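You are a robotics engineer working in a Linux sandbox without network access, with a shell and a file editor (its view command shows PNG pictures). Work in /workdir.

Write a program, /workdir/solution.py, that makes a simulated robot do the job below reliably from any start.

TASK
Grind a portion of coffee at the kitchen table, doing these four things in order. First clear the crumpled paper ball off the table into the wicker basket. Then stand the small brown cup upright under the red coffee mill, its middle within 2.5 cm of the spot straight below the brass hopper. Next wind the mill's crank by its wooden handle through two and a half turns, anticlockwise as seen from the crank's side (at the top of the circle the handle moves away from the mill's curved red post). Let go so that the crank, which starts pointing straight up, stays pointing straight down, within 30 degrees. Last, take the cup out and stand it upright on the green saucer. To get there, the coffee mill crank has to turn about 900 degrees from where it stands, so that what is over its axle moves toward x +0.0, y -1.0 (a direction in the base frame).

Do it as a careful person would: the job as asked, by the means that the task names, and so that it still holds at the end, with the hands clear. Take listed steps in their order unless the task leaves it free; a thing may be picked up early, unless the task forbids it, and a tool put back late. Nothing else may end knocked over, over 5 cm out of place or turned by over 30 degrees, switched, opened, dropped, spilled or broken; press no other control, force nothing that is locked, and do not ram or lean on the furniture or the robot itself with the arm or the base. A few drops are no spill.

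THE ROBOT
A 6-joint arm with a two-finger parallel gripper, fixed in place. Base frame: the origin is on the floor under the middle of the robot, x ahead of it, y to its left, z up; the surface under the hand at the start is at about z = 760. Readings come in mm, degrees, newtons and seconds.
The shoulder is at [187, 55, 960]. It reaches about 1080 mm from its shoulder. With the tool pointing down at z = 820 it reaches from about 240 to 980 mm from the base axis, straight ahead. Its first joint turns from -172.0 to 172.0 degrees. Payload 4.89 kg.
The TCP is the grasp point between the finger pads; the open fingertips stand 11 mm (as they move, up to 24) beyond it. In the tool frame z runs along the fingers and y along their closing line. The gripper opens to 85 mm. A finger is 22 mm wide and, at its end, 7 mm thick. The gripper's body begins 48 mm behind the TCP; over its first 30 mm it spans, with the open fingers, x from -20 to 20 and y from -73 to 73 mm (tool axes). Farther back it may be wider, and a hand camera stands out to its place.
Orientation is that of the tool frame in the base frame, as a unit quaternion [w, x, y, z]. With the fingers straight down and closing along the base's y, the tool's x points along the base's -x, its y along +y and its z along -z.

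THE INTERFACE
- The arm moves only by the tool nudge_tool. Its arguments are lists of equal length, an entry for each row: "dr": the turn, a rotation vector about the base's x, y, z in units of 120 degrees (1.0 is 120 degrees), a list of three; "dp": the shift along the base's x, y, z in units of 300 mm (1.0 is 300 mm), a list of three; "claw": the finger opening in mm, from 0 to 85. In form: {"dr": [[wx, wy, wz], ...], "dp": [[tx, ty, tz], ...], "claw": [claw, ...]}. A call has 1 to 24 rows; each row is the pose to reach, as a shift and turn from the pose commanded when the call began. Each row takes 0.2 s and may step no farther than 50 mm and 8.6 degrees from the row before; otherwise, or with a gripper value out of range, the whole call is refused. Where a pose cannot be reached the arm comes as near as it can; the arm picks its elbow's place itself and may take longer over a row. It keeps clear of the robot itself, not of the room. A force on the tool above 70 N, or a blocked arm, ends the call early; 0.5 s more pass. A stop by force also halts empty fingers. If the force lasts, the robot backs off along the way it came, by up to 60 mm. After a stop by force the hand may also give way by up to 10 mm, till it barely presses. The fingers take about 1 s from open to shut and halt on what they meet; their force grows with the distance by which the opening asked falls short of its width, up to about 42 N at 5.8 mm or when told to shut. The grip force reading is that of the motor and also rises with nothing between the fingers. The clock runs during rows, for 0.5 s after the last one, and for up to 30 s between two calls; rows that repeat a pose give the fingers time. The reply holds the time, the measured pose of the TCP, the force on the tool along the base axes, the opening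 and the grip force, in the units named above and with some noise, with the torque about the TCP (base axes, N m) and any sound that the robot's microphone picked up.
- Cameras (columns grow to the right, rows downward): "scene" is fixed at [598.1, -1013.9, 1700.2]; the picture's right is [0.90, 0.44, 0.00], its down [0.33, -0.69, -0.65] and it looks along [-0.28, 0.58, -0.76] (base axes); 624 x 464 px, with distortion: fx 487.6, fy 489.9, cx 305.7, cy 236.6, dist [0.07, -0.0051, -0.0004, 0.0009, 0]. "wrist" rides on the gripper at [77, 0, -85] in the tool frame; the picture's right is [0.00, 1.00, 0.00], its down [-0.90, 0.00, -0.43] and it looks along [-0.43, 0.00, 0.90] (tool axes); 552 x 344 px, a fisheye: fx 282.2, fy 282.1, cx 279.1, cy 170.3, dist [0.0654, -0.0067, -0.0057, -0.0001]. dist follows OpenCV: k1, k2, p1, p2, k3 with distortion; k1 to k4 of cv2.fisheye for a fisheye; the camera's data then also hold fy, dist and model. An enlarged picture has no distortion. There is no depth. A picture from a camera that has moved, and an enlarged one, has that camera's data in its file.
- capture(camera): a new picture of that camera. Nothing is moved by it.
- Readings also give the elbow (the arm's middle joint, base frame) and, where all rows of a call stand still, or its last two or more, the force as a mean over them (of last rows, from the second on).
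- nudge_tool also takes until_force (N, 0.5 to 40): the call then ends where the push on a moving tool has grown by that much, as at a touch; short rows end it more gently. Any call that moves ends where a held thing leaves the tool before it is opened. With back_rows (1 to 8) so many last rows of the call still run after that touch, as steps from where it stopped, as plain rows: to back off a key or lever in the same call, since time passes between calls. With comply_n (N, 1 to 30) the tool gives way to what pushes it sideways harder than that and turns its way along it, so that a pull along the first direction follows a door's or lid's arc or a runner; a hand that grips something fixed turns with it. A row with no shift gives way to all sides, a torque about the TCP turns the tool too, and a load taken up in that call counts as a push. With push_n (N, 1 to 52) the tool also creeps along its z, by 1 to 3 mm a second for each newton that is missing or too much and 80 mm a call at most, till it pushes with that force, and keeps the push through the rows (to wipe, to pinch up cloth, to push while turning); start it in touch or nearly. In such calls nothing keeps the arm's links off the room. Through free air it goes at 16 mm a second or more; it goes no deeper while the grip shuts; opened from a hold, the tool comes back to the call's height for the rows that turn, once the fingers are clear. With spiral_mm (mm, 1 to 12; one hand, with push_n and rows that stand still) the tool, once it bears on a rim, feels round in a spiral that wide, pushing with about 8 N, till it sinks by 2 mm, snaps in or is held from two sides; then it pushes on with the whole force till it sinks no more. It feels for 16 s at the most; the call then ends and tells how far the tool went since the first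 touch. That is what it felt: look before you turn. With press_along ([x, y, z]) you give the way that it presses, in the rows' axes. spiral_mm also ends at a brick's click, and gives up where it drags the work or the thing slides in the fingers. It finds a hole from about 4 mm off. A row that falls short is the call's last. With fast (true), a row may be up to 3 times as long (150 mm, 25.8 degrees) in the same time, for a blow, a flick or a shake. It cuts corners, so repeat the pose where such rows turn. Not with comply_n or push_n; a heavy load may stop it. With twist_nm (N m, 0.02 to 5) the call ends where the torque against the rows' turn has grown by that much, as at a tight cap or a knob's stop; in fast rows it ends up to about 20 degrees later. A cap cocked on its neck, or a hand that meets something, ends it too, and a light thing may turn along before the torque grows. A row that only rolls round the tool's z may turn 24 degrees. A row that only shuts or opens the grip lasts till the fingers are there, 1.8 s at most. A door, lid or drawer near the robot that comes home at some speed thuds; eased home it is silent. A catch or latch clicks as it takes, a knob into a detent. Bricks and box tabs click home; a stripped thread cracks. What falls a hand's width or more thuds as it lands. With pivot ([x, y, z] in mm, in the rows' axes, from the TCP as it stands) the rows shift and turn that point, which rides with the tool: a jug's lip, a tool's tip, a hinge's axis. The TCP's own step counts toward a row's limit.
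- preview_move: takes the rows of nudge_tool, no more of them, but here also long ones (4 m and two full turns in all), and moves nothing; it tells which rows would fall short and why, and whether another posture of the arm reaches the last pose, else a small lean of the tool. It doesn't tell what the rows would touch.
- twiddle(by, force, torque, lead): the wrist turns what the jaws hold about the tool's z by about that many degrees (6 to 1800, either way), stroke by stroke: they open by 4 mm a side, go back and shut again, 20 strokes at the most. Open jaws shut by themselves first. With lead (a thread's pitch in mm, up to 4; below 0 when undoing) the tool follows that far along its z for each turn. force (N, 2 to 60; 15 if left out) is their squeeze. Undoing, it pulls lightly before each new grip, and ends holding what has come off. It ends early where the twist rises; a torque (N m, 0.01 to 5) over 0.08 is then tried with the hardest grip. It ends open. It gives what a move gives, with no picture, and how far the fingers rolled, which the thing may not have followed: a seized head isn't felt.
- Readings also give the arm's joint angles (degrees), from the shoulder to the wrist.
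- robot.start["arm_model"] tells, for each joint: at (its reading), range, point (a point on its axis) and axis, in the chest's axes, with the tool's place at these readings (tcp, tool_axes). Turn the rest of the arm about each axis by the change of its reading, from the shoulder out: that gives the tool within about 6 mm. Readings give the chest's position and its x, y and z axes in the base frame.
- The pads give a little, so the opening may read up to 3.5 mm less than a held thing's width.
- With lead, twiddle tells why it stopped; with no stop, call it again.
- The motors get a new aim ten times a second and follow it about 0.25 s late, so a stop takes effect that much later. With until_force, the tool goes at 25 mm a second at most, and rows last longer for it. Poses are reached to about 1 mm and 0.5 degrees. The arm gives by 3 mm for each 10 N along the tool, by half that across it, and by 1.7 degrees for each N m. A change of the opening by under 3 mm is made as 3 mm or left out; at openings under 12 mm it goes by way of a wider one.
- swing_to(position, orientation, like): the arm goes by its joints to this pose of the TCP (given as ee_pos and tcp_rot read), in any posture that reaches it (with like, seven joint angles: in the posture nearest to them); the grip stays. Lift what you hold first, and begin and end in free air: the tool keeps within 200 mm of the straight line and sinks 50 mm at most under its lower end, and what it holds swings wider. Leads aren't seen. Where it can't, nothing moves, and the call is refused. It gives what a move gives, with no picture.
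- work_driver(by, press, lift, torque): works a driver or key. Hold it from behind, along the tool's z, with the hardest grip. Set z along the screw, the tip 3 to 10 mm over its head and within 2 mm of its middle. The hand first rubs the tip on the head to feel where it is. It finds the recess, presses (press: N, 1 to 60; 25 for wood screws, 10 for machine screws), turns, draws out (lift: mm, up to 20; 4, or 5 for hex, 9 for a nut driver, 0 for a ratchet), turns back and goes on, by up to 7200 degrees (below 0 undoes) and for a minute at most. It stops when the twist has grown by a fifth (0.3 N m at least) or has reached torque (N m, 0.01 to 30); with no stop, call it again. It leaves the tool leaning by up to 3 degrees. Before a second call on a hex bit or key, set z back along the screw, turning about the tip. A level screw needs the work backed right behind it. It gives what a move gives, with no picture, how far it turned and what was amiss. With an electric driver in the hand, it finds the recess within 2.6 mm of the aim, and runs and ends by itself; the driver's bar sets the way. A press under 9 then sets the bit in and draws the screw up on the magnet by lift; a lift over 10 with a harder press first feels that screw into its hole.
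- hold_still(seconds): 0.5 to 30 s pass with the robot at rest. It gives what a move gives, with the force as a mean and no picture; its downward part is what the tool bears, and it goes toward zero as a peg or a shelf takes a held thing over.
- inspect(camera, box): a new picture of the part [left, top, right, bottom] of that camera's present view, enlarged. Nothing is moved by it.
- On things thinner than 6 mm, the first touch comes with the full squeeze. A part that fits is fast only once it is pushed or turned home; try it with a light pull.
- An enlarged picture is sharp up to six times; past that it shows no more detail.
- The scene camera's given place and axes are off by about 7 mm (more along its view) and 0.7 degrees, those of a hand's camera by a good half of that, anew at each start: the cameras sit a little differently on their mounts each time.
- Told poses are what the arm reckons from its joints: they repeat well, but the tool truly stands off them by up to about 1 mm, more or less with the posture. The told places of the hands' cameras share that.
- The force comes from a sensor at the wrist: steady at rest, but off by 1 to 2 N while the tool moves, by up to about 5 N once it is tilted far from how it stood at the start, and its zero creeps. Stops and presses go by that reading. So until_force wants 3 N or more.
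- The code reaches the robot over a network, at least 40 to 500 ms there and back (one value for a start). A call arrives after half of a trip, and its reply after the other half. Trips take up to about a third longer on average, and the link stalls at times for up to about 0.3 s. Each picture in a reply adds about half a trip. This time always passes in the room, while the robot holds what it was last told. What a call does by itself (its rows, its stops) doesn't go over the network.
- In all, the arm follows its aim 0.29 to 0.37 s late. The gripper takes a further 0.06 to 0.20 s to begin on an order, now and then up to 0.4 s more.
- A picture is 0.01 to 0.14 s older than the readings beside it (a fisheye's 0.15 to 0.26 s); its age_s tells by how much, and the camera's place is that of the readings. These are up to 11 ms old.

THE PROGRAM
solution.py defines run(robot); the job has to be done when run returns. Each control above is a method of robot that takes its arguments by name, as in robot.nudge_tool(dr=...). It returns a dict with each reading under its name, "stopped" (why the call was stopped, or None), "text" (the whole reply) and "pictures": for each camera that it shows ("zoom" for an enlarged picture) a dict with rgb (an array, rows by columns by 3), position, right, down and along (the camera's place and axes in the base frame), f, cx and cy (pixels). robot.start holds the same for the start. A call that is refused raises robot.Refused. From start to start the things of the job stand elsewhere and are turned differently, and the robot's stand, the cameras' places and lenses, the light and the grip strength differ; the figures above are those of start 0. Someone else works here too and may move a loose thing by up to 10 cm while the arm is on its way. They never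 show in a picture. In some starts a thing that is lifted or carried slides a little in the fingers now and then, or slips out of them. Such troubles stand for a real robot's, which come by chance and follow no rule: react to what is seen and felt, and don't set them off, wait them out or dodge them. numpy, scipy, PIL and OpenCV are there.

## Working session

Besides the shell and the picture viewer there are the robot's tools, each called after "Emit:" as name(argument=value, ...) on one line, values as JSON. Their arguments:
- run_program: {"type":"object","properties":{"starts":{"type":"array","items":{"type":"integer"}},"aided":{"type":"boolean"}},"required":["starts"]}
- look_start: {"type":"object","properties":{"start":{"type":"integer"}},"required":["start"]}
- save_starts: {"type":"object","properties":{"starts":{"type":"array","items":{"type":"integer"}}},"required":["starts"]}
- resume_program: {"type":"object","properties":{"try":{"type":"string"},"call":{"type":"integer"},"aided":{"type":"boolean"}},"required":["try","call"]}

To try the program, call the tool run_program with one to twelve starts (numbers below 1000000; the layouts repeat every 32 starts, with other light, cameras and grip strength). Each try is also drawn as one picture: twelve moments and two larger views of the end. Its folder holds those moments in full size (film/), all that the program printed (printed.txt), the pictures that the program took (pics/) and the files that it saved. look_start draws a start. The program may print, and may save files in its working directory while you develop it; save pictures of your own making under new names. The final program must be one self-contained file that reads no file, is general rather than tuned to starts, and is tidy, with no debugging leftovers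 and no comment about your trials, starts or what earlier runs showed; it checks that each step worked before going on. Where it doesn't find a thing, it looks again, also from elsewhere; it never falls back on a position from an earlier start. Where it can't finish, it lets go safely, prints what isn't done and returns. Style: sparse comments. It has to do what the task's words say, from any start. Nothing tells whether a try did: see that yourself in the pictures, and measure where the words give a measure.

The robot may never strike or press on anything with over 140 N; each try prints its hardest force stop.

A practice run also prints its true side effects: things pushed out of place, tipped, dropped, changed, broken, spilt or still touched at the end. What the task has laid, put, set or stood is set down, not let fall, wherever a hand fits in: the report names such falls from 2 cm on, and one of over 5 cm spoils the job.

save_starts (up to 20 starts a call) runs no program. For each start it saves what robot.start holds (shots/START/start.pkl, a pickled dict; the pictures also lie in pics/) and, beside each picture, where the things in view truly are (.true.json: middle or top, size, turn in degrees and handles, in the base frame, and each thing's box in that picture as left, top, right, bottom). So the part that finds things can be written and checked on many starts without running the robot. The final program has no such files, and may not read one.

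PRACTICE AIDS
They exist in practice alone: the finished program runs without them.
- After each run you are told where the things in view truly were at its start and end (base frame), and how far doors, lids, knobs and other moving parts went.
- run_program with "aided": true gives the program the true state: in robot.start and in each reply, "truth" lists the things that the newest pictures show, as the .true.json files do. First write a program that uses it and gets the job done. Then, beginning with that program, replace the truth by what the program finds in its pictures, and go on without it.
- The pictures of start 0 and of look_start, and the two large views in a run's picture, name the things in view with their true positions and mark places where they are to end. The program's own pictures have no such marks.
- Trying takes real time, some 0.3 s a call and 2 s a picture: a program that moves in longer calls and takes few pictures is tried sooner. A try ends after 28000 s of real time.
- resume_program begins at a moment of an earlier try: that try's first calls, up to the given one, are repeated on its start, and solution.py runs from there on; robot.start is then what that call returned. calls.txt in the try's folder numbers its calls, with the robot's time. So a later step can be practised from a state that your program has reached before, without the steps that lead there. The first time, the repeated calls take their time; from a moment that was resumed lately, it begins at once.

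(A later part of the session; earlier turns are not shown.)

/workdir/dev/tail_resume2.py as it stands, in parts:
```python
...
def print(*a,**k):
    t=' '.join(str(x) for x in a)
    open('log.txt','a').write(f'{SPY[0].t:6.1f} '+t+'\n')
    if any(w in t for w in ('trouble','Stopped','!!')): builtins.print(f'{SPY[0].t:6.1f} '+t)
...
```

```bash
cd /workdir && sed -n 960,1352p solution.py
```

```text
    def still_there(self, name, load):
        """Whether a holder is still below the hand's load; if it has moved, note where to."""
        foot = self.things[name].foot
        thing = self.spot(name, [self.picture(load)], foot, 130)
        if not thing:
            raise Trouble(f'the {name} is not in sight')
        return gap(thing.foot, foot) < 12 or not self.update(name, thing)

    def sag(self, foot):
        """How far the held cup hangs below the foot that it had when it was gripped; the most, if that isn't clear."""
        def merit(depth):
            cup = Thing(foot - depth * UP)
            return fit([view], {'cup': cup})[1]['cup'] - 0.02 * gap(cup.foot, foot)

        view, depths = self.picture(), np.arange(0, 31, 2.0)
        merits = [merit(depth) for depth in depths]
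        return depths[np.argmax(merits) if max(merits) > 0.45 else -1]

    def read_crank(self):
        """Correct the count of the crank's angle by where its handle is seen."""
        mill, tried, views = self.things['mill'], [], []
        for _ in range(4):
            self.go_to_see(mill.world(np.array([110, 0, AXLE_HEIGHT])), 200, 'crank', tried)
            views.append(self.picture())
            angle, lead = crank_angle(views, mill)
            if len(views) > 1 and lead > 0.08:
                error = wrap(angle - self.room.crank)
                self.room.crank += error if abs(error) > 7 else 0
                return
        raise Trouble('the crank is not in sight')


# ---------------------------------------------------------------- the job

def cup_grasp(foot, azimuth, tilt):
    behind, height = np.interp(tilt, [0, 53], [0, 13]), np.interp(tilt, [0, 53], [44, 39])
    return posed(foot + behind * heading(azimuth) + height * UP, azimuth, tilt)


def handle_room(offset, tilt):
    """Roughly the mm between fingers and cup handle, for a hand turned by offset from the handle."""
    toward = np.interp(tilt, [0, 15, 30, 53], [55, 45, 32, 24])
    return np.maximum(toward - np.abs(wrap(offset)), 55 - np.abs(wrap(offset - 180)))


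def carried(grasp, points):
    """Points of a held thing as spheres of no size in the tool frame."""
    return np.pad((points - grasp[:3]) @ tool_axes(grasp), ((0, 0), (0, 1)))


def cup_load(tilt, sag=0.0):
    outline = np.vstack([ring(25, -sag, 8), ring(45, 22 - sag, 8), ring(45, 55, 8)])
    return carried(cup_grasp(np.zeros(3), 0.0, tilt), outline)


class Job:
    STEEP, FLAT = (0, 12, 25), (53,)
    AROUND = np.arange(0, 360, 6.0)
    BACK, ABOVE, LIFT, ENOUGH = 62.0, 135.0, 16.0, 16.0
    TRIES = 8

    def __init__(self, robot):
        self.arm = Arm(robot.start)
        self.hand = Hand(robot, self.arm)
        self.room = Room(self.arm)
        self.eyes = Eyes(robot, self.hand, self.room, self.travel)
        self.things = self.room.things
        self.holding, self.load, self.staged = None, None, 0

    # ---- moving about

    def travel(self, goal):
        if self.holding:
            stops, room = self.room.low_route(self.hand.pose, goal, self.hand.width, (self.holding,), self.load)
        else:
            stops, room = self.room.route(self.hand.pose, goal, self.hand.claw)
        if room < 2:
            raise Blocked('no free way')
        self.hand.move(stops, **({'step': 16, 'swing': 5} if self.holding else {}))

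    def stance_room(self, poses, ignore):
        """Clearance at poses and on the way in to them."""
        way = np.stack([raised(poses, back) for back in (0, self.BACK / 2, self.BACK)])
        return np.minimum(self.room.clearance(way, OPEN, ignore).min(0), self.room.AMPLE)

    def take(self, name, grasp, widths):
        self.hand.move([grasp], step=5, until_force=8)
        width = self.hand.grip(widths[0] - 8)
        if not widths[0] < width < widths[1]:
            raise Trouble(f'the {name} is not in the grip')
        self.holding = name
        self.hand.grip(width - 10)

    @contextmanager
    def carrying(self, name, grasp, widths, load):
        """Pick a thing up, bring it back if the carry fails, and note where the hand has left it."""
        self.travel(raised(grasp, self.BACK))
        grasp = shifted(grasp, self.eyes.confirm(name))
        self.take(name, grasp, widths)
        self.load = load
        try:
            yield
        except Trouble:
            if self.hand.holds():
                with suppress(Trouble):
                    self.travel(shifted(grasp, self.LIFT * UP))
            raise
        finally:
            thing, now = self.things[name], self.hand.pose
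            foot = now[:3] + turn(UP, now[3] - grasp[3]) @ (thing.foot - grasp[:3])
            self.things[name] = Thing(self.eyes.resting(name, foot), thing.yaw + now[3] - grasp[3])

    def bring_over(self, holder, plan_hover):
        """Carry the load to the planned pose above a holder, and anew if that is seen to have moved."""
        for _ in range(self.TRIES):
            hover = plan_hover()
            self.travel(hover)
            if self.eyes.still_there(holder, self.load):
                return hover
        raise Trouble(f'the {holder} keeps moving')

    def set_down(self, rest):
        """Lower what is held until it touches near the height given, or twice at another."""
        down, touched = at_height(self.hand.pose, rest - 6), np.inf
        while True:
            stopped = self.hand.follow([down], step=3 if self.hand.pose[2] < rest + 25 else 5, until_force=4)
            if stopped and 'as much as was asked' not in stopped:
                raise Trouble(stopped)
            if not stopped or self.hand.pose[2] < rest + 2 or self.hand.pose[2] > touched - 1.5:
                return
            touched = self.hand.pose[2]

    def let_go(self, opening, way_out):
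        self.hand.grip(opening)
        self.holding = None
        self.hand.move([way_out], step=14)

    def recover(self):
        """Set down whatever is still held and draw the hand back."""
        if self.holding and self.hand.holds():
            self.hand.follow([at_height(self.hand.pose, TABLE + 26)], step=5, until_force=4)
        self.hand.grip(min(OPEN, self.hand.width + 30))
        self.holding = None
        ways = np.array([backed(self.hand.pose, self.BACK), shifted(self.hand.pose, self.BACK * UP), self.hand.pose])
        room = self.room.clearance(ways, self.hand.claw, ('cup', 'ball', 'crank'))
        self.hand.follow([ways[np.argmax(np.minimum(room, self.room.TIGHT))]], step=10, until_force=15)
        self.hand.grip(OPEN)

    # ---- the ball

    def ball_in_basket(self):
        return gap(self.eyes.look('basket').foot, self.eyes.look('ball').foot) < BASKET_RADIUS - 35

    def basket_drop(self, opening):
        """The pose that sets the ball on the basket's floor or, if the hand doesn't fit, as near to it as it does."""
        floor = self.things['basket'].foot + (BASKET_FLOOR + 26) * UP
        shifts = np.vstack([ring(0, 0, 1), ring(12, 0, 6), ring(28, 0, 8), ring(42, 0, 10)])[:, None, None, None]
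        leans = np.meshgrid(self.AROUND[::2], (0, 9, 18, 28), (0, -12, 12))
        lowest = self.arm.untwisted(posed(floor + shifts, *leans)).reshape(-1, 6)
        way = np.stack([shifted(lowest, height * UP) for height in (self.ABOVE, 95, 60, 32, 14, 0)])
        rooms = np.minimum.accumulate(self.room.clearance(way, opening, ('ball',)))
        for drops, room in zip(way[:0:-1], rooms[:0:-1]):
            if room.max() > 2:
                break
        effort = np.abs(drops[:, 3:] - [self.hand.pose[3], 0, 0]) @ [0.02, 0.2, 0.3] + gap(drops, floor) ** 2 / 200
        return choose(drops, room, 2, np.minimum(room, 22) - effort)

    def move_ball(self):
        ball = self.things['ball']
        azimuths, tilts = np.meshgrid(self.AROUND, (0, 12, 25, 35))
        grasps = self.arm.untwisted(posed(ball.foot + 24 * UP, azimuths, tilts)).reshape(-1, 6)
        room = self.stance_room(grasps, ('ball',))
        grasp = choose(grasps, room, 4, room - 0.3 * grasps[:, 4] - 0.02 * np.abs(grasps[:, 3] - self.hand.pose[3]))
        load = carried(grasp, ball.foot + np.vstack([ring(20, -12, 8), ring(33, 4, 8), ring(33, 34, 8)]))
        with self.carrying('ball', grasp, (12, 72), load):
            self.hand.move([shifted(self.hand.pose, 40 * UP)], step=12)
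            opening = min(OPEN, self.hand.width + 16)
            hover = self.bring_over('basket', lambda: shifted(self.basket_drop(opening), self.ABOVE * UP))
            self.set_down(hover[2] - self.ABOVE - 2)
        self.let_go(opening, hover)
        self.hand.grip(OPEN)

    # ---- the cup

    def stances(self, foot, tilt):
        """Grasps all round a cup at foot, counted from its handle, and their clearances."""
        poses = self.arm.untwisted(cup_grasp(foot[..., None, :], self.things['cup'].yaw + self.AROUND, tilt))
        return poses, self.stance_room(poses, ('cup',))

    def straight_room(self, grasps, drops, tilt):
        way = shifted(np.linspace(grasps, drops, 9), self.LIFT * UP)
        return self.room.clearance(way, 62, ('cup', 'saucer'), cup_load(tilt)).min(0)

    def best_carry(self, options):
        """Of (room at the ends, preference, grasp, drop), the one with most room all the way, and that room."""
        best = -1e3, None, None
        for room, _, grasp, drop in sorted(options, key=lambda option: -min(option[0], self.ENOUGH) - option[1])[:4]:
            start, goal = shifted(grasp, self.LIFT * UP), shifted(drop, self.LIFT * UP)
            if min(room, self.ENOUGH) > best[0]:
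                stops, between = self.room.low_route(start, goal, 62, ('cup',), cup_load(grasp[4]))
                rise = max(stop[2] for stop in stops) - max(start[2], goal[2])
                room = min(room, between + 3, self.ENOUGH) - max(0, rise - 25) / 5
                best = max(best, (room, grasp, drop), key=lambda option: option[0])
        return best

    def direct_carry(self, goal, tilts):
        options = []
        for tilt in tilts:
            grasps, grasp_room = self.stances(self.things['cup'].foot, tilt)
            grasp_room = np.minimum(grasp_room, handle_room(self.AROUND, tilt))
            drops, drop_room = self.stances(goal, tilt)
            drops, drop_room = drops[drop_room > 0], drop_room[drop_room > 0]
            for i in np.flatnonzero(grasp_room > 0) if len(drops) else ():
                between = np.minimum(self.straight_room(grasps[i], drops, tilt), self.ENOUGH)
                liking = 0.2 * (drop_room + grasp_room[i]) + 0.3 * between - 0.01 * np.abs(drops[:, 3] - grasps[i, 3])
                j = np.argmax(np.minimum(drop_room, self.ENOUGH) + liking)
                if tilt < 45 or abs(drops[j, 3] - grasps[i, 3]) < 70:
                    options.append((min(grasp_room[i], drop_room[j]), liking[j], grasps[i], drops[j]))
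        return self.best_carry(options)

    def staging_carry(self, goal, tilts):
        """A carry to a free place from where a new grasp takes the cup straight to the goal."""
        cup, mill = self.things['cup'], self.things['mill']
        places = mill.world(np.mgrid[-200:101:20, -140:81:20, 0:1].reshape(3, -1).T.astype(float))
        places = places[self.room.distance(places + 15 * UP, ('cup',)) > 60]
        ready = np.full((len(places), len(self.AROUND)), -1e3)
        for tilt in tilts:
            drops, drop_room = self.stances(goal, tilt)
            for j in np.flatnonzero(drop_room > min(drop_room.max(), self.ENOUGH) - 3)[::1 if tilt > 45 else 2]:
                grasps = cup_grasp(places, drops[j, 3], tilt)
                room = np.minimum(self.stance_room(grasps, ('cup',)), self.straight_room(grasps, drops[j], tilt) + 3)
                fit = handle_room(self.AROUND[j] - self.AROUND, tilt) - 6
                ready = np.maximum(ready, np.minimum(np.minimum(room, drop_room[j])[:, None], fit))
        useful = ready.max(1) > ready.max() - 8
        places, ready = places[useful], ready[useful]
        options = []
        for tilt in self.STEEP + self.FLAT:
            grasps, grasp_room = self.stances(cup.foot, tilt)
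            grasp_room = np.minimum(grasp_room, handle_room(self.AROUND, tilt))
            if grasp_room.max() < 0:
                continue
            drops, drop_room = self.stances(places, tilt)
            for i in np.flatnonzero(grasp_room > min(grasp_room.max() - 3, self.ENOUGH)):
                rooms = np.broadcast_arrays(grasp_room[i], drop_room, np.roll(ready, i, 1))
                room = np.min(rooms, 0).ravel()
                liking = (0.2 * np.sum(rooms, 0) - 0.01 * np.abs(drops[..., 3] - grasps[i, 3]) - 0.06 * tilt
                          - 0.005 * (gap(places, cup.foot) + gap(places, goal))[:, None]).ravel()
                top = np.argsort(-np.minimum(room, self.ENOUGH) - liking)[:40:2]
                ends = drops.reshape(-1, 6)[top]
                between = np.minimum(self.straight_room(grasps[i], ends, tilt), self.ENOUGH)
                k = np.argmax(np.minimum(room[top], self.ENOUGH) + liking[top] + 0.3 * between)
                options.append((room[top[k]], liking[top[k]] + 0.3 * between[k], grasps[i], ends[k]))
        return self.best_carry(options)

    def plan_carry(self, goal, tilts):
        """Grasp and drop for a carry to the goal or, where that is too cramped, to a place on the way."""
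        best, staged, self.staged = self.direct_carry(goal, tilts), self.staged, 0
        if best[0] < (self.ENOUGH - 4, 6, 1)[min(staged, 2)]:
            staging = self.staging_carry(goal, tilts)
            if staging[0] > best[0] + 3:
                best, self.staged = staging, staged + 1
        if best[0] < 1:
            raise Blocked('no way to carry the cup')
        return best[1:]

    def short_of_saucer(self, drop):
        """The pose on a level way to the drop at which the cup is still well outside the saucer."""
        level = at_height(drop, self.hand.pose[2])
        stops, _ = self.room.low_route(self.hand.pose, level, self.hand.width, ('cup', 'saucer'), self.load)
        way = dense([self.hand.pose, *stops], 8, 4)
        return way[np.argmax(gap(way, drop) < SAUCER_RADIUS + 70)]

    def saucer_hover(self, planned):
        """The pose that holds the cup well above the saucer's rim, however far it has slid down in the fingers."""
        sag = self.eyes.sag(self.hand.pose[:3] - cup_grasp(np.zeros(3), *self.hand.pose[3:5])[:3])
        self.load = cup_load(planned[4], sag + 8)
        drops, room = self.stances(self.things['saucer'].foot + SAUCER_FLOOR * UP, planned[4])
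        drop = choose(drops, room, 2, np.minimum(room, self.ENOUGH) - 0.05 * np.abs(drops[:, 3] - planned[3]))
        return shifted(drop, (SAUCER_HEIGHT + 9 + sag) * UP)

    def move_cup(self, target, tilts):
        """Carry the cup onto the target, or else to where it can be grasped for that."""
        goal = self.things[target].foot + (SAUCER_FLOOR if target == 'saucer' else 0) * UP
        grasp, drop = self.plan_carry(goal, tilts)
        with self.carrying('cup', grasp, (50, 69), cup_load(grasp[4], self.LIFT)):
            self.hand.move([shifted(self.hand.pose, self.LIFT * UP)], step=5)
            if target == 'saucer' and not self.staged:
                self.travel(self.short_of_saucer(drop))
                self.bring_over('saucer', lambda: self.saucer_hover(drop))
            else:
                self.travel(shifted(drop, self.LIFT * UP))
            self.set_down(drop[2])
        self.let_go(OPEN, raised(at_height(self.hand.pose, drop[2]), self.BACK))

    def cup_under_mill(self):
        return gap(self.eyes.look('cup').foot, self.things['mill'].foot) < 9

    def cup_on_saucer(self):
        return gap(self.eyes.look('saucer').foot, self.eyes.look('cup').foot) < 16

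    # ---- the crank

    def crank_grasp(self, angle, side):
        mill = self.things['mill']
        return backed(self.arm.untwisted(posed(mill.world(crank_handle(angle, 114.0)), mill.yaw, 0.0, side)), 7)

    def plan_stroke(self, angle, left):
        """Poses that swing hand and crank together, as far as there is room."""
        sides = np.arange(-54.0, 45.0, 3)[:, None]
        for span in (75, 60, 45, 30, 20):
            span = left if left < span + 10 else span
            swing = np.linspace(0, span + 2.5, int(span / 6) + 2)
            strokes = self.crank_grasp(angle + swing, sides + swing)
            visited = np.concatenate([strokes, backed(strokes[:, [0, -1]], 50)], 1)
            room = self.room.clearance(visited, 42, ('crank',)).min(1)
            best = np.argmax(np.minimum(room, 20) - 0.1 * np.abs(sides[:, 0] + span / 2))
            if room[best] > (16 if span > 40 else 12):
                break
        if room[best] < 4:
            raise Blocked('no room to wind the crank')
        return strokes[best]

    def wind(self):
        self.hand.grip(42)
        at_handle = False
        while self.room.crank < WINDING - 1:
            stroke = self.plan_stroke(self.room.crank, WINDING - self.room.crank)
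            if at_handle:
                swing = np.linspace(self.hand.pose[5], stroke[0, 5], int(abs(self.hand.pose[5] - stroke[0, 5]) / 7) + 2)
                self.hand.move([*backed(self.crank_grasp(self.room.crank, swing), 12), stroke[0]])
            else:
                self.travel(backed(stroke[0], 50))
                self.hand.move([stroke[0]], step=5, until_force=8)
            at_handle = True
            if not 17 < self.hand.grip(12) < 26:
                raise Trouble('the handle is not in the grip')
            try:
                self.hand.move(stroke[1:])
            finally:
                self.room.crank += max(0, self.hand.pose[5] - stroke[0, 5] - 2.5)
            self.hand.grip(42)
        self.hand.move([backed(self.hand.pose, 50)], step=14)
        self.hand.grip(OPEN)

    def crank_wound(self):
        if self.room.crank > 0:
            self.eyes.read_crank()
        return self.room.crank > WINDING - 15

    # ---- all of it

    def achieve(self, done, act):
        """Act until the check holds; returns the last trouble if it never does."""
        trouble, remap, losses = 'it did not hold', False, 0
        for attempt in range(self.TRIES + 1):
            try:
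                if remap and self.room.clutter:
                    self.eyes.survey(())
                remap = False
                if done():
                    return None
                if attempt < self.TRIES:
                    act()
            except Trouble as error:
                trouble, remap = str(error), isinstance(error, Blocked)
                self.recover()
                losses += isinstance(error, Lost)
                if losses == 2:
                    break
        return trouble

    def withdraw(self):
        try:
            self.travel(self.eyes.home)
        except Trouble as error:
            print(f'The arm stays where it is ({error}).')


def run(robot):
    job = Job(robot)
    steps = [('find the things', lambda: job.room.clutter, job.eyes.survey),
             ('clear the paper ball into the basket', job.ball_in_basket, job.move_ball),
             ('stand the cup under the mill', job.cup_under_mill, lambda: job.move_cup('mill', job.FLAT)),
             ('wind the crank', job.crank_wound, job.wind),
             ('stand the cup on the saucer', job.cup_on_saucer, lambda: job.move_cup('saucer', job.STEEP))]
    for i, (_, done, act) in enumerate(steps):
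        trouble = job.achieve(done, act)
        if trouble:
            print(f'Stopped ({trouble}). Not done: ' + '; '.join(step[0] for step in steps[i:]))
            break
    else:
        print('All four steps are done.')
    job.withdraw()
```

```bash
cd /workdir && python3 -c "
import cv2,glob,numpy as np
fs=sorted(glob.glob('runs/044_start200/pics/*_wrist.png'))
print([f.split('/')[-1][:3] for f in fs])
sel=[f for f in fs if f.split('/')[-1][:3] in ('085','095','098','102')]
im=[cv2.imread(f) for f in sel]
cv2.imwrite('/tmp/ball200.png',np.vstack([np.hstack(im[:2]),np.hstack(im[2:])]))
"
```

```text
['000', '005', '008', '012', '015', '019', '022', '026', '029', '033', '036', '040', '043', '047', '050', '054', '057', '061', '064', '068', '072', '075', '085', '095', '098', '102', '105', '118', '202', '205', '208', '211', '215', '227', '230', '233', '241', '244', '251', '254']
```

View /tmp/ball200.png

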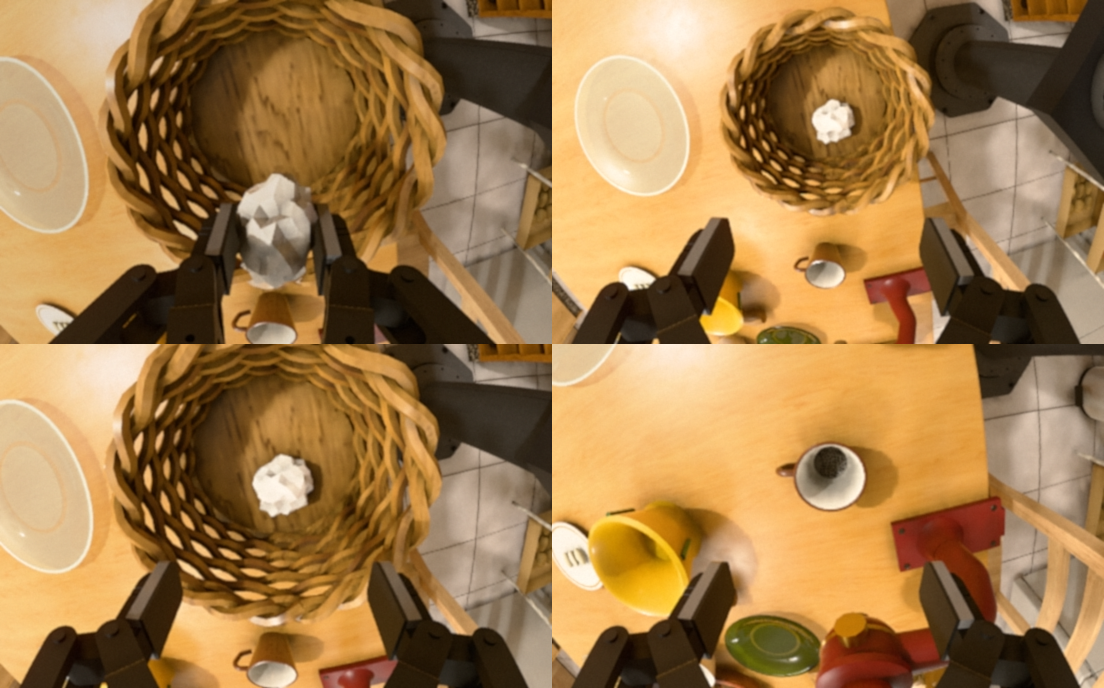

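Emit:
run_program(starts=[212,213,214,215,216,217,218,219,220,221,222,223])

```text
start 212: the program ran to its end; ended at 404 s after 227 calls; force stops 0; side effects: none; picture: runs/045_start212/film.png
truly, at the start (base frame, mm): paper ball middle [598.0, -656.0, 778.0], turned -36.0 degrees; wicker basket middle [232.0, -465.0, 812.0], turned 102.0 degrees; coffee cup middle [454.0, -314.0, 789.0], turned -128.0 degrees; spot under the coffee mill top [541.0, -230.0, 760.0], turned 45.0 degrees; coffee mill crank middle [597.0, -174.0, 963.0], turned to 0.0 degrees (shut 0.0, open 360.0); glass saucer middle [742.0, -248.0, 771.0], turned 45.0 degrees; nutcracker lever middle [700.0, -21.0, 950.0], turned to 0.0 degrees (shut 0.0, open 76.0)
truly, at the end (base frame, mm): paper ball middle [258.0, -456.0, 784.0], turned -19.0 degrees; wicker basket middle [232.0, -465.0, 812.0], turned 102.0 degrees; coffee cup middle [738.0, -255.0, 796.0], turned -116.0 degrees; spot under the coffee mill top [541.0, -230.0, 760.0], turned 45.0 degrees; coffee mill crank middle [595.0, -172.0, 867.0], turned to 903.0 degrees (shut 0.0, open 360.0); glass saucer middle [742.0, -248.0, 771.0], turned 45.0 degrees; nutcracker lever middle [700.0, -21.0, 950.0], turned to 0.0 degrees (shut 0.0, open 76.0)
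truly, parts that move: coffee mill crank turns from 0 (shut) to 360 (open) degrees: 0 at the start, -0.1 to 903 on the way, 903 at the end; nutcracker lever turns from 0 (shut) to 76 (open) degrees: 0 at the start, 0 to 0 on the way, 0 at the end; pastry press lever turns from 0 (shut) to 76 (open) degrees: 0 at the start, 0 to 0 on the way, 0 at the end; flip turns from 0 (shut) to 125 (open) degrees: -0 at the start, -0 to -0 on the way, -0 at the end
All four steps are done.

start 213: the program ran to its end; ended at 456 s after 242 calls; force stops 0; side effects: none; picture: runs/045_start213/film.png
truly, at the start (base frame, mm): paper ball middle [641.0, -610.0, 778.0], turned -44.0 degrees; wicker basket middle [213.0, -428.0, 812.0], turned 35.0 degrees; coffee cup middle [354.0, -262.0, 789.0], turned -41.0 degrees; spot under the coffee mill top [576.0, -194.0, 760.0], turned 45.0 degrees; coffee mill crank middle [633.0, -138.0, 963.0], turned to 0.0 degrees (shut 0.0, open 360.0); glass saucer middle [778.0, -212.0, 771.0], turned 45.0 degrees; kitchen roll middle [156.0, -665.0, 880.0], turned 45.0 degrees; mortar middle [672.0, -417.0, 804.0], turned 45.0 degrees
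truly, at the end (base frame, mm): paper ball middle [215.0, -414.0, 784.0], turned -30.0 degrees; wicker basket middle [213.0, -428.0, 812.0], turned 35.0 degrees; coffee cup middle [779.0, -221.0, 796.0], turned -83.0 degrees; spot under the coffee mill top [576.0, -194.0, 760.0], turned 45.0 degrees; coffee mill crank middle [632.0, -137.0, 867.0], turned to 901.9 degrees (shut 0.0, open 360.0); glass saucer middle [778.0, -212.0, 771.0], turned 45.0 degrees
truly, parts that move: coffee mill crank turns from 0 (shut) to 360 (open) degrees: 0 at the start, 0 to 901.9 on the way, 901.9 at the end; nutcracker lever turns from 0 (shut) to 76 (open) degrees: 0 at the start, 0 to 0 on the way, 0 at the end; pastry press lever turns from 0 (shut) to 76 (open) degrees: 0 at the start, 0 to 0 on the way, 0 at the end
All four steps are done.

start 214: the program ran to its end; ended at 391 s after 212 calls; force stops 0; side effects: none; picture: runs/045_start214/film.png
truly, at the start (base frame, mm): paper ball middle [624.0, 247.0, 778.0], turned -10.0 degrees; wicker basket middle [363.0, 149.0, 812.0], turned 91.0 degrees; coffee cup middle [499.0, 322.0, 789.0], turned 161.0 degrees; spot under the coffee mill top [445.0, 470.0, 760.0], turned 90.0 degrees; coffee mill crank middle [445.0, 550.0, 963.0], turned to 0.0 degrees (shut 0.0, open 360.0); glass saucer middle [600.0, 600.0, 771.0], turned 90.0 degrees; nutcracker lever middle [410.0, 730.0, 950.0], turned to 0.0 degrees (shut 0.0, open 76.0)
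truly, at the end (base frame, mm): paper ball middle [355.0, 130.0, 784.0], turned -42.0 degrees; wicker basket middle [363.0, 149.0, 812.0], turned 91.0 degrees; coffee cup middle [591.0, 606.0, 796.0], turned 141.0 degrees; spot under the coffee mill top [445.0, 470.0, 760.0], turned 90.0 degrees; coffee mill crank middle [443.0, 550.0, 867.0], turned to 901.8 degrees (shut 0.0, open 360.0); glass saucer middle [600.0, 600.0, 771.0], turned 90.0 degrees; nutcracker lever middle [410.0, 730.0, 950.0], turned to 0.0 degrees (shut 0.0, open 76.0)
truly, parts that move: coffee mill crank turns from 0 (shut) to 360 (open) degrees: 0 at the start, 0 to 901.8 on the way, 901.8 at the end; nutcracker lever turns from 0 (shut) to 76 (open) degrees: 0 at the start, 0 to 0 on the way, 0 at the end; pastry press lever turns from 0 (shut) to 76 (open) degrees: 0 at the start, 0 to 0 on the way, 0 at the end
All four steps are done.

start 215: the program ran to its end; ended at 445 s after 215 calls; force stops 0; side effects: none; picture: runs/045_start215/film.png
truly, at the start (base frame, mm): paper ball middle [576.0, 596.0, 778.0], turned -49.0 degrees; wicker basket middle [472.0, 274.0, 812.0], turned -143.0 degrees; coffee cup middle [388.0, 537.0, 789.0], turned -26.0 degrees; spot under the coffee mill top [265.0, 576.0, 760.0], turned 135.0 degrees; coffee mill crank middle [209.0, 633.0, 963.0], turned to 0.0 degrees (shut 0.0, open 360.0); glass saucer middle [283.0, 778.0, 771.0], turned 135.0 degrees
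truly, at the end (base frame, mm): paper ball middle [462.0, 276.0, 784.0], turned -40.0 degrees; wicker basket middle [472.0, 274.0, 812.0], turned -143.0 degrees; coffee cup middle [292.0, 778.0, 796.0], turned 4.0 degrees; spot under the coffee mill top [265.0, 576.0, 760.0], turned 135.0 degrees; coffee mill crank middle [207.0, 631.0, 867.0], turned to 902.3 degrees (shut 0.0, open 360.0); glass saucer middle [283.0, 778.0, 771.0], turned 135.0 degrees
truly, parts that move: coffee mill crank turns from 0 (shut) to 360 (open) degrees: 0 at the start, -0.1 to 902.3 on the way, 902.3 at the end; nutcracker lever turns from 0 (shut) to 76 (open) degrees: 0 at the start, 0 to 0 on the way, 0 at the end; pastry press lever turns from 0 (shut) to 76 (open) degrees: 0 at the start, 0 to 0 on the way, 0 at the end; flip turns from 0 (shut) to 125 (open) degrees: -0 at the start, -0 to -0 on the way, -0 at the end
All four steps are done.

start 216: the program ran to its end; ended at 450 s after 222 calls; force stops 0; side effects: none; picture: runs/045_start216/film.png
truly, at the start (base frame, mm): paper ball middle [912.0, -34.0, 778.0], turned 17.0 degrees; wicker basket middle [610.0, -148.0, 812.0], turned 90.0 degrees; coffee cup middle [662.0, 89.0, 789.0], turned 103.0 degrees; spot under the coffee mill top [595.0, 220.0, 760.0], turned 90.0 degrees; coffee mill crank middle [595.0, 300.0, 963.0], turned to 0.0 degrees (shut 0.0, open 360.0); glass saucer middle [750.0, 350.0, 771.0], turned 90.0 degrees; nutcracker lever middle [560.0, 480.0, 950.0], turned to 0.0 degrees (shut 0.0, open 76.0); pastry press lever middle [536.0, 720.0, 943.0], turned to 0.0 degrees (shut 0.0, open 76.0); nutcracker middle [597.0, 480.0, 801.0], turned 90.0 degrees
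truly, at the end (base frame, mm): paper ball middle [616.0, -136.0, 784.0], turned -2.0 degrees; wicker basket middle [610.0, -148.0, 812.0], turned 90.0 degrees; coffee cup middle [743.0, 357.0, 796.0], turned 139.0 degrees; spot under the coffee mill top [595.0, 220.0, 760.0], turned 90.0 degrees; coffee mill crank middle [593.0, 300.0, 867.0], turned to 902.0 degrees (shut 0.0, open 360.0); glass saucer middle [750.0, 350.0, 771.0], turned 90.0 degrees; nutcracker lever middle [560.0, 480.0, 950.0], turned to 0.0 degrees (shut 0.0, open 76.0)
truly, parts that move: coffee mill crank turns from 0 (shut) to 360 (open) degrees: 0 at the start, -0.1 to 902 on the way, 902 at the end; nutcracker lever turns from 0 (shut) to 76 (open) degrees: 0 at the start, 0 to 0 on the way, 0 at the end; pastry press lever turns from 0 (shut) to 76 (open) degrees: 0 at the start, 0 to 0 on the way, 0 at the end; flip turns from 0 (shut) to 125 (open) degrees: -0 at the start, -0 to -0 on the way, -0 at the end
All four steps are done.

start 217: the program ran to its end; ended at 468 s after 223 calls; force stops 0; side effects: none; picture: runs/045_start217/film.png
truly, at the start (base frame, mm): paper ball middle [782.0, 40.0, 778.0], turned -178.0 degrees; wicker basket middle [477.0, -15.0, 812.0], turned -17.0 degrees; coffee cup middle [447.0, 178.0, 789.0], turned -17.0 degrees; spot under the coffee mill top [545.0, 270.0, 760.0], turned 90.0 degrees; coffee mill crank middle [545.0, 350.0, 963.0], turned to 0.0 degrees (shut 0.0, open 360.0); glass saucer middle [700.0, 400.0, 771.0], turned 90.0 degrees
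truly, at the end (base frame, mm): paper ball middle [453.0, -3.0, 784.0], turned 153.0 degrees; wicker basket middle [477.0, -15.0, 812.0], turned -17.0 degrees; coffee cup middle [706.0, 394.0, 796.0], turned -46.0 degrees; spot under the coffee mill top [545.0, 270.0, 760.0], turned 90.0 degrees; coffee mill crank middle [543.0, 350.0, 867.0], turned to 902.1 degrees (shut 0.0, open 360.0); glass saucer middle [700.0, 400.0, 771.0], turned 90.0 degrees
truly, parts that move: coffee mill crank turns from 0 (shut) to 360 (open) degrees: 0 at the start, 0 to 902.1 on the way, 902.1 at the end; nutcracker lever turns from 0 (shut) to 76 (open) degrees: 0 at the start, 0 to 0 on the way, 0 at the end; pastry press lever turns from 0 (shut) to 76 (open) degrees: 0 at the start, 0 to 0 on the way, 0 at the end
All four steps are done.

start 218: the program ran to its end; ended at 486 s after 235 calls; force stops 0; side effects: none; picture: runs/045_start218/film.png
truly, at the start (base frame, mm): paper ball middle [793.0, 221.0, 778.0], turned 28.0 degrees; wicker basket middle [381.0, 68.0, 812.0], turned 65.0 degrees; coffee cup middle [330.0, 329.0, 789.0], turned 149.0 degrees; spot under the coffee mill top [445.0, 470.0, 760.0], turned 90.0 degrees; coffee mill crank middle [445.0, 550.0, 963.0], turned to 0.0 degrees (shut 0.0, open 360.0); glass saucer middle [600.0, 600.0, 771.0], turned 90.0 degrees; nutcracker lever middle [410.0, 730.0, 950.0], turned to 0.0 degrees (shut 0.0, open 76.0)
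truly, at the end (base frame, mm): paper ball middle [409.0, 30.0, 784.0], turned 19.0 degrees; wicker basket middle [381.0, 68.0, 812.0], turned 65.0 degrees; coffee cup middle [598.0, 610.0, 796.0], turned 104.0 degrees; spot under the coffee mill top [445.0, 470.0, 760.0], turned 90.0 degrees; coffee mill crank middle [444.0, 550.0, 867.0], turned to 900.9 degrees (shut 0.0, open 360.0); glass saucer middle [600.0, 600.0, 771.0], turned 90.0 degrees; nutcracker lever middle [410.0, 730.0, 950.0], turned to 0.0 degrees (shut 0.0, open 76.0)
truly, parts that move: coffee mill crank turns from 0 (shut) to 360 (open) degrees: 0 at the start, 0 to 900.9 on the way, 900.9 at the end; nutcracker lever turns from 0 (shut) to 76 (open) degrees: 0 at the start, 0 to 0 on the way, 0 at the end; pastry press lever turns from 0 (shut) to 76 (open) degrees: 0 at the start, 0 to 0 on the way, 0 at the end
All four steps are done.

start 219: the program ran to its end; ended at 444 s after 232 calls; force stops 0; side effects: none; picture: runs/045_start219/film.png
truly, at the start (base frame, mm): paper ball middle [886.0, -11.0, 778.0], turned -77.0 degrees; wicker basket middle [499.0, -199.0, 812.0], turned 94.0 degrees; coffee cup middle [512.0, 18.0, 789.0], turned 138.0 degrees; spot under the coffee mill top [595.0, 220.0, 760.0], turned 90.0 degrees; coffee mill crank middle [595.0, 300.0, 963.0], turned to 0.0 degrees (shut 0.0, open 360.0); glass saucer middle [750.0, 350.0, 771.0], turned 90.0 degrees
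truly, at the end (base frame, mm): paper ball middle [509.0, -191.0, 784.0], turned -102.0 degrees; wicker basket middle [499.0, -199.0, 812.0], turned 94.0 degrees; coffee cup middle [746.0, 360.0, 796.0], turned 109.0 degrees; spot under the coffee mill top [595.0, 220.0, 760.0], turned 90.0 degrees; coffee mill crank middle [593.0, 300.0, 867.0], turned to 902.3 degrees (shut 0.0, open 360.0); glass saucer middle [750.0, 350.0, 771.0], turned 90.0 degrees
truly, parts that move: coffee mill crank turns from 0 (shut) to 360 (open) degrees: 0 at the start, -0.1 to 902.3 on the way, 902.3 at the end; nutcracker lever turns from 0 (shut) to 76 (open) degrees: 0 at the start, 0 to 0 on the way, 0 at the end; pastry press lever turns from 0 (shut) to 76 (open) degrees: 0 at the start, 0 to 0 on the way, 0 at the end
All four steps are done.

start 220: the program ran to its end; ended at 450 s after 228 calls; force stops 0; side effects: none; picture: runs/045_start220/film.png
truly, at the start (base frame, mm): paper ball middle [824.0, -30.0, 778.0], turned 36.0 degrees; wicker basket middle [526.0, -187.0, 812.0], turned -73.0 degrees; coffee cup middle [467.0, 20.0, 789.0], turned 26.0 degrees; spot under the coffee mill top [595.0, 220.0, 760.0], turned 90.0 degrees; coffee mill crank middle [595.0, 300.0, 963.0], turned to 0.0 degrees (shut 0.0, open 360.0); glass saucer middle [750.0, 350.0, 771.0], turned 90.0 degrees; kitchen roll middle [630.0, -410.0, 880.0], turned 90.0 degrees
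truly, at the end (base frame, mm): paper ball middle [518.0, -199.0, 784.0], turned 35.0 degrees; wicker basket middle [526.0, -187.0, 812.0], turned -73.0 degrees; coffee cup middle [746.0, 360.0, 796.0], turned 110.0 degrees; spot under the coffee mill top [595.0, 220.0, 760.0], turned 90.0 degrees; coffee mill crank middle [594.0, 300.0, 867.0], turned to 901.3 degrees (shut 0.0, open 360.0); glass saucer middle [750.0, 350.0, 771.0], turned 90.0 degrees; kitchen roll middle [630.0, -410.0, 880.0], turned 90.0 degrees
truly, parts that move: coffee mill crank turns from 0 (shut) to 360 (open) degrees: 0 at the start, -0.1 to 901.3 on the way, 901.3 at the end; nutcracker lever turns from 0 (shut) to 76 (open) degrees: 0 at the start, 0 to 0 on the way, 0 at the end; pastry press lever turns from 0 (shut) to 76 (open) degrees: 0 at the start, 0 to 0 on the way, 0 at the end
All four steps are done.

start 221: the program ran to its end; ended at 458 s after 232 calls; force stops 0; side effects: none; picture: runs/045_start221/film.png
truly, at the start (base frame, mm): paper ball middle [597.0, 597.0, 778.0], turned -38.0 degrees; wicker basket middle [532.0, 260.0, 812.0], turned -125.0 degrees; coffee cup middle [395.0, 563.0, 789.0], turned 162.0 degrees; spot under the coffee mill top [265.0, 576.0, 760.0], turned 135.0 degrees; coffee mill crank middle [209.0, 633.0, 963.0], turned to 0.0 degrees (shut 0.0, open 360.0); glass saucer middle [283.0, 778.0, 771.0], turned 135.0 degrees
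truly, at the end (base frame, mm): paper ball middle [549.0, 245.0, 784.0], turned -77.0 degrees; wicker basket middle [532.0, 260.0, 812.0], turned -125.0 degrees; coffee cup middle [274.0, 776.0, 796.0], turned -171.0 degrees; spot under the coffee mill top [265.0, 576.0, 760.0], turned 135.0 degrees; coffee mill crank middle [207.0, 631.0, 867.0], turned to 902.1 degrees (shut 0.0, open 360.0); glass saucer middle [283.0, 778.0, 771.0], turned 135.0 degrees
truly, parts that move: coffee mill crank turns from 0 (shut) to 360 (open) degrees: 0 at the start, 0 to 902.1 on the way, 902.1 at the end; nutcracker lever turns from 0 (shut) to 76 (open) degrees: 0 at the start, 0 to 0 on the way, 0 at the end; pastry press lever turns from 0 (shut) to 76 (open) degrees: 0 at the start, 0 to 0 on the way, 0 at the end
All four steps are done.

start 222: the program ran to its end; ended at 540 s after 243 calls; force stops 0; side effects: none; picture: runs/045_start222/film.png
truly, at the start (base frame, mm): paper ball middle [805.0, -38.0, 778.0], turned 42.0 degrees; wicker basket middle [524.0, -144.0, 812.0], turned 64.0 degrees; coffee cup middle [481.0, 142.0, 789.0], turned -162.0 degrees; spot under the coffee mill top [595.0, 220.0, 760.0], turned 90.0 degrees; coffee mill crank middle [595.0, 300.0, 963.0], turned to 0.0 degrees (shut 0.0, open 360.0); glass saucer middle [750.0, 350.0, 771.0], turned 90.0 degrees; kitchen roll middle [630.0, -410.0, 880.0], turned 90.0 degrees
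truly, at the end (base frame, mm): paper ball middle [491.0, -139.0, 784.0], turned 40.0 degrees; wicker basket middle [524.0, -144.0, 812.0], turned 64.0 degrees; coffee cup middle [742.0, 357.0, 796.0], turned 139.0 degrees; spot under the coffee mill top [595.0, 220.0, 760.0], turned 90.0 degrees; coffee mill crank middle [593.0, 300.0, 867.0], turned to 902.3 degrees (shut 0.0, open 360.0); glass saucer middle [750.0, 350.0, 771.0], turned 90.0 degrees; kitchen roll middle [630.0, -410.0, 880.0], turned 90.0 degrees
truly, parts that move: coffee mill crank turns from 0 (shut) to 360 (open) degrees: 0 at the start, -0.1 to 902.3 on the way, 902.3 at the end; nutcracker lever turns from 0 (shut) to 76 (open) degrees: 0 at the start, 0 to 0 on the way, 0 at the end; pastry press lever turns from 0 (shut) to 76 (open) degrees: 0 at the start, 0 to 0 on the way, 0 at the end; flip turns from 0 (shut) to 125 (open) degrees: -0 at the start, -0 to -0 on the way, -0 at the end
All four steps are done.

start 223: the program ran to its end; ended at 445 s after 212 calls; force stops 0; side effects: none; picture: runs/045_start223/film.png
truly, at the start (base frame, mm): paper ball middle [829.0, -9.0, 778.0], turned -138.0 degrees; wicker basket middle [545.0, -100.0, 812.0], turned -91.0 degrees; coffee cup middle [675.0, 205.0, 789.0], turned 70.0 degrees; spot under the coffee mill top [595.0, 220.0, 760.0], turned 90.0 degrees; coffee mill crank middle [595.0, 300.0, 963.0], turned to 0.0 degrees (shut 0.0, open 360.0); glass saucer middle [750.0, 350.0, 771.0], turned 90.0 degrees
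truly, at the end (base frame, mm): paper ball middle [555.0, -90.0, 784.0], turned -124.0 degrees; wicker basket middle [545.0, -100.0, 812.0], turned -91.0 degrees; coffee cup middle [745.0, 358.0, 796.0], turned 124.0 degrees; spot under the coffee mill top [595.0, 220.0, 760.0], turned 90.0 degrees; coffee mill crank middle [593.0, 300.0, 867.0], turned to 901.6 degrees (shut 0.0, open 360.0); glass saucer middle [750.0, 350.0, 771.0], turned 90.0 degrees
truly, parts that move: coffee mill crank turns from 0 (shut) to 360 (open) degrees: 0 at the start, 0 to 901.6 on the way, 901.6 at the end; nutcracker lever turns from 0 (shut) to 76 (open) degrees: 0 at the start, 0 to 0 on the way, 0 at the end; pastry press lever turns from 0 (shut) to 76 (open) degrees: 0 at the start, 0 to 0 on the way, 0 at the end
All four steps are done.
```

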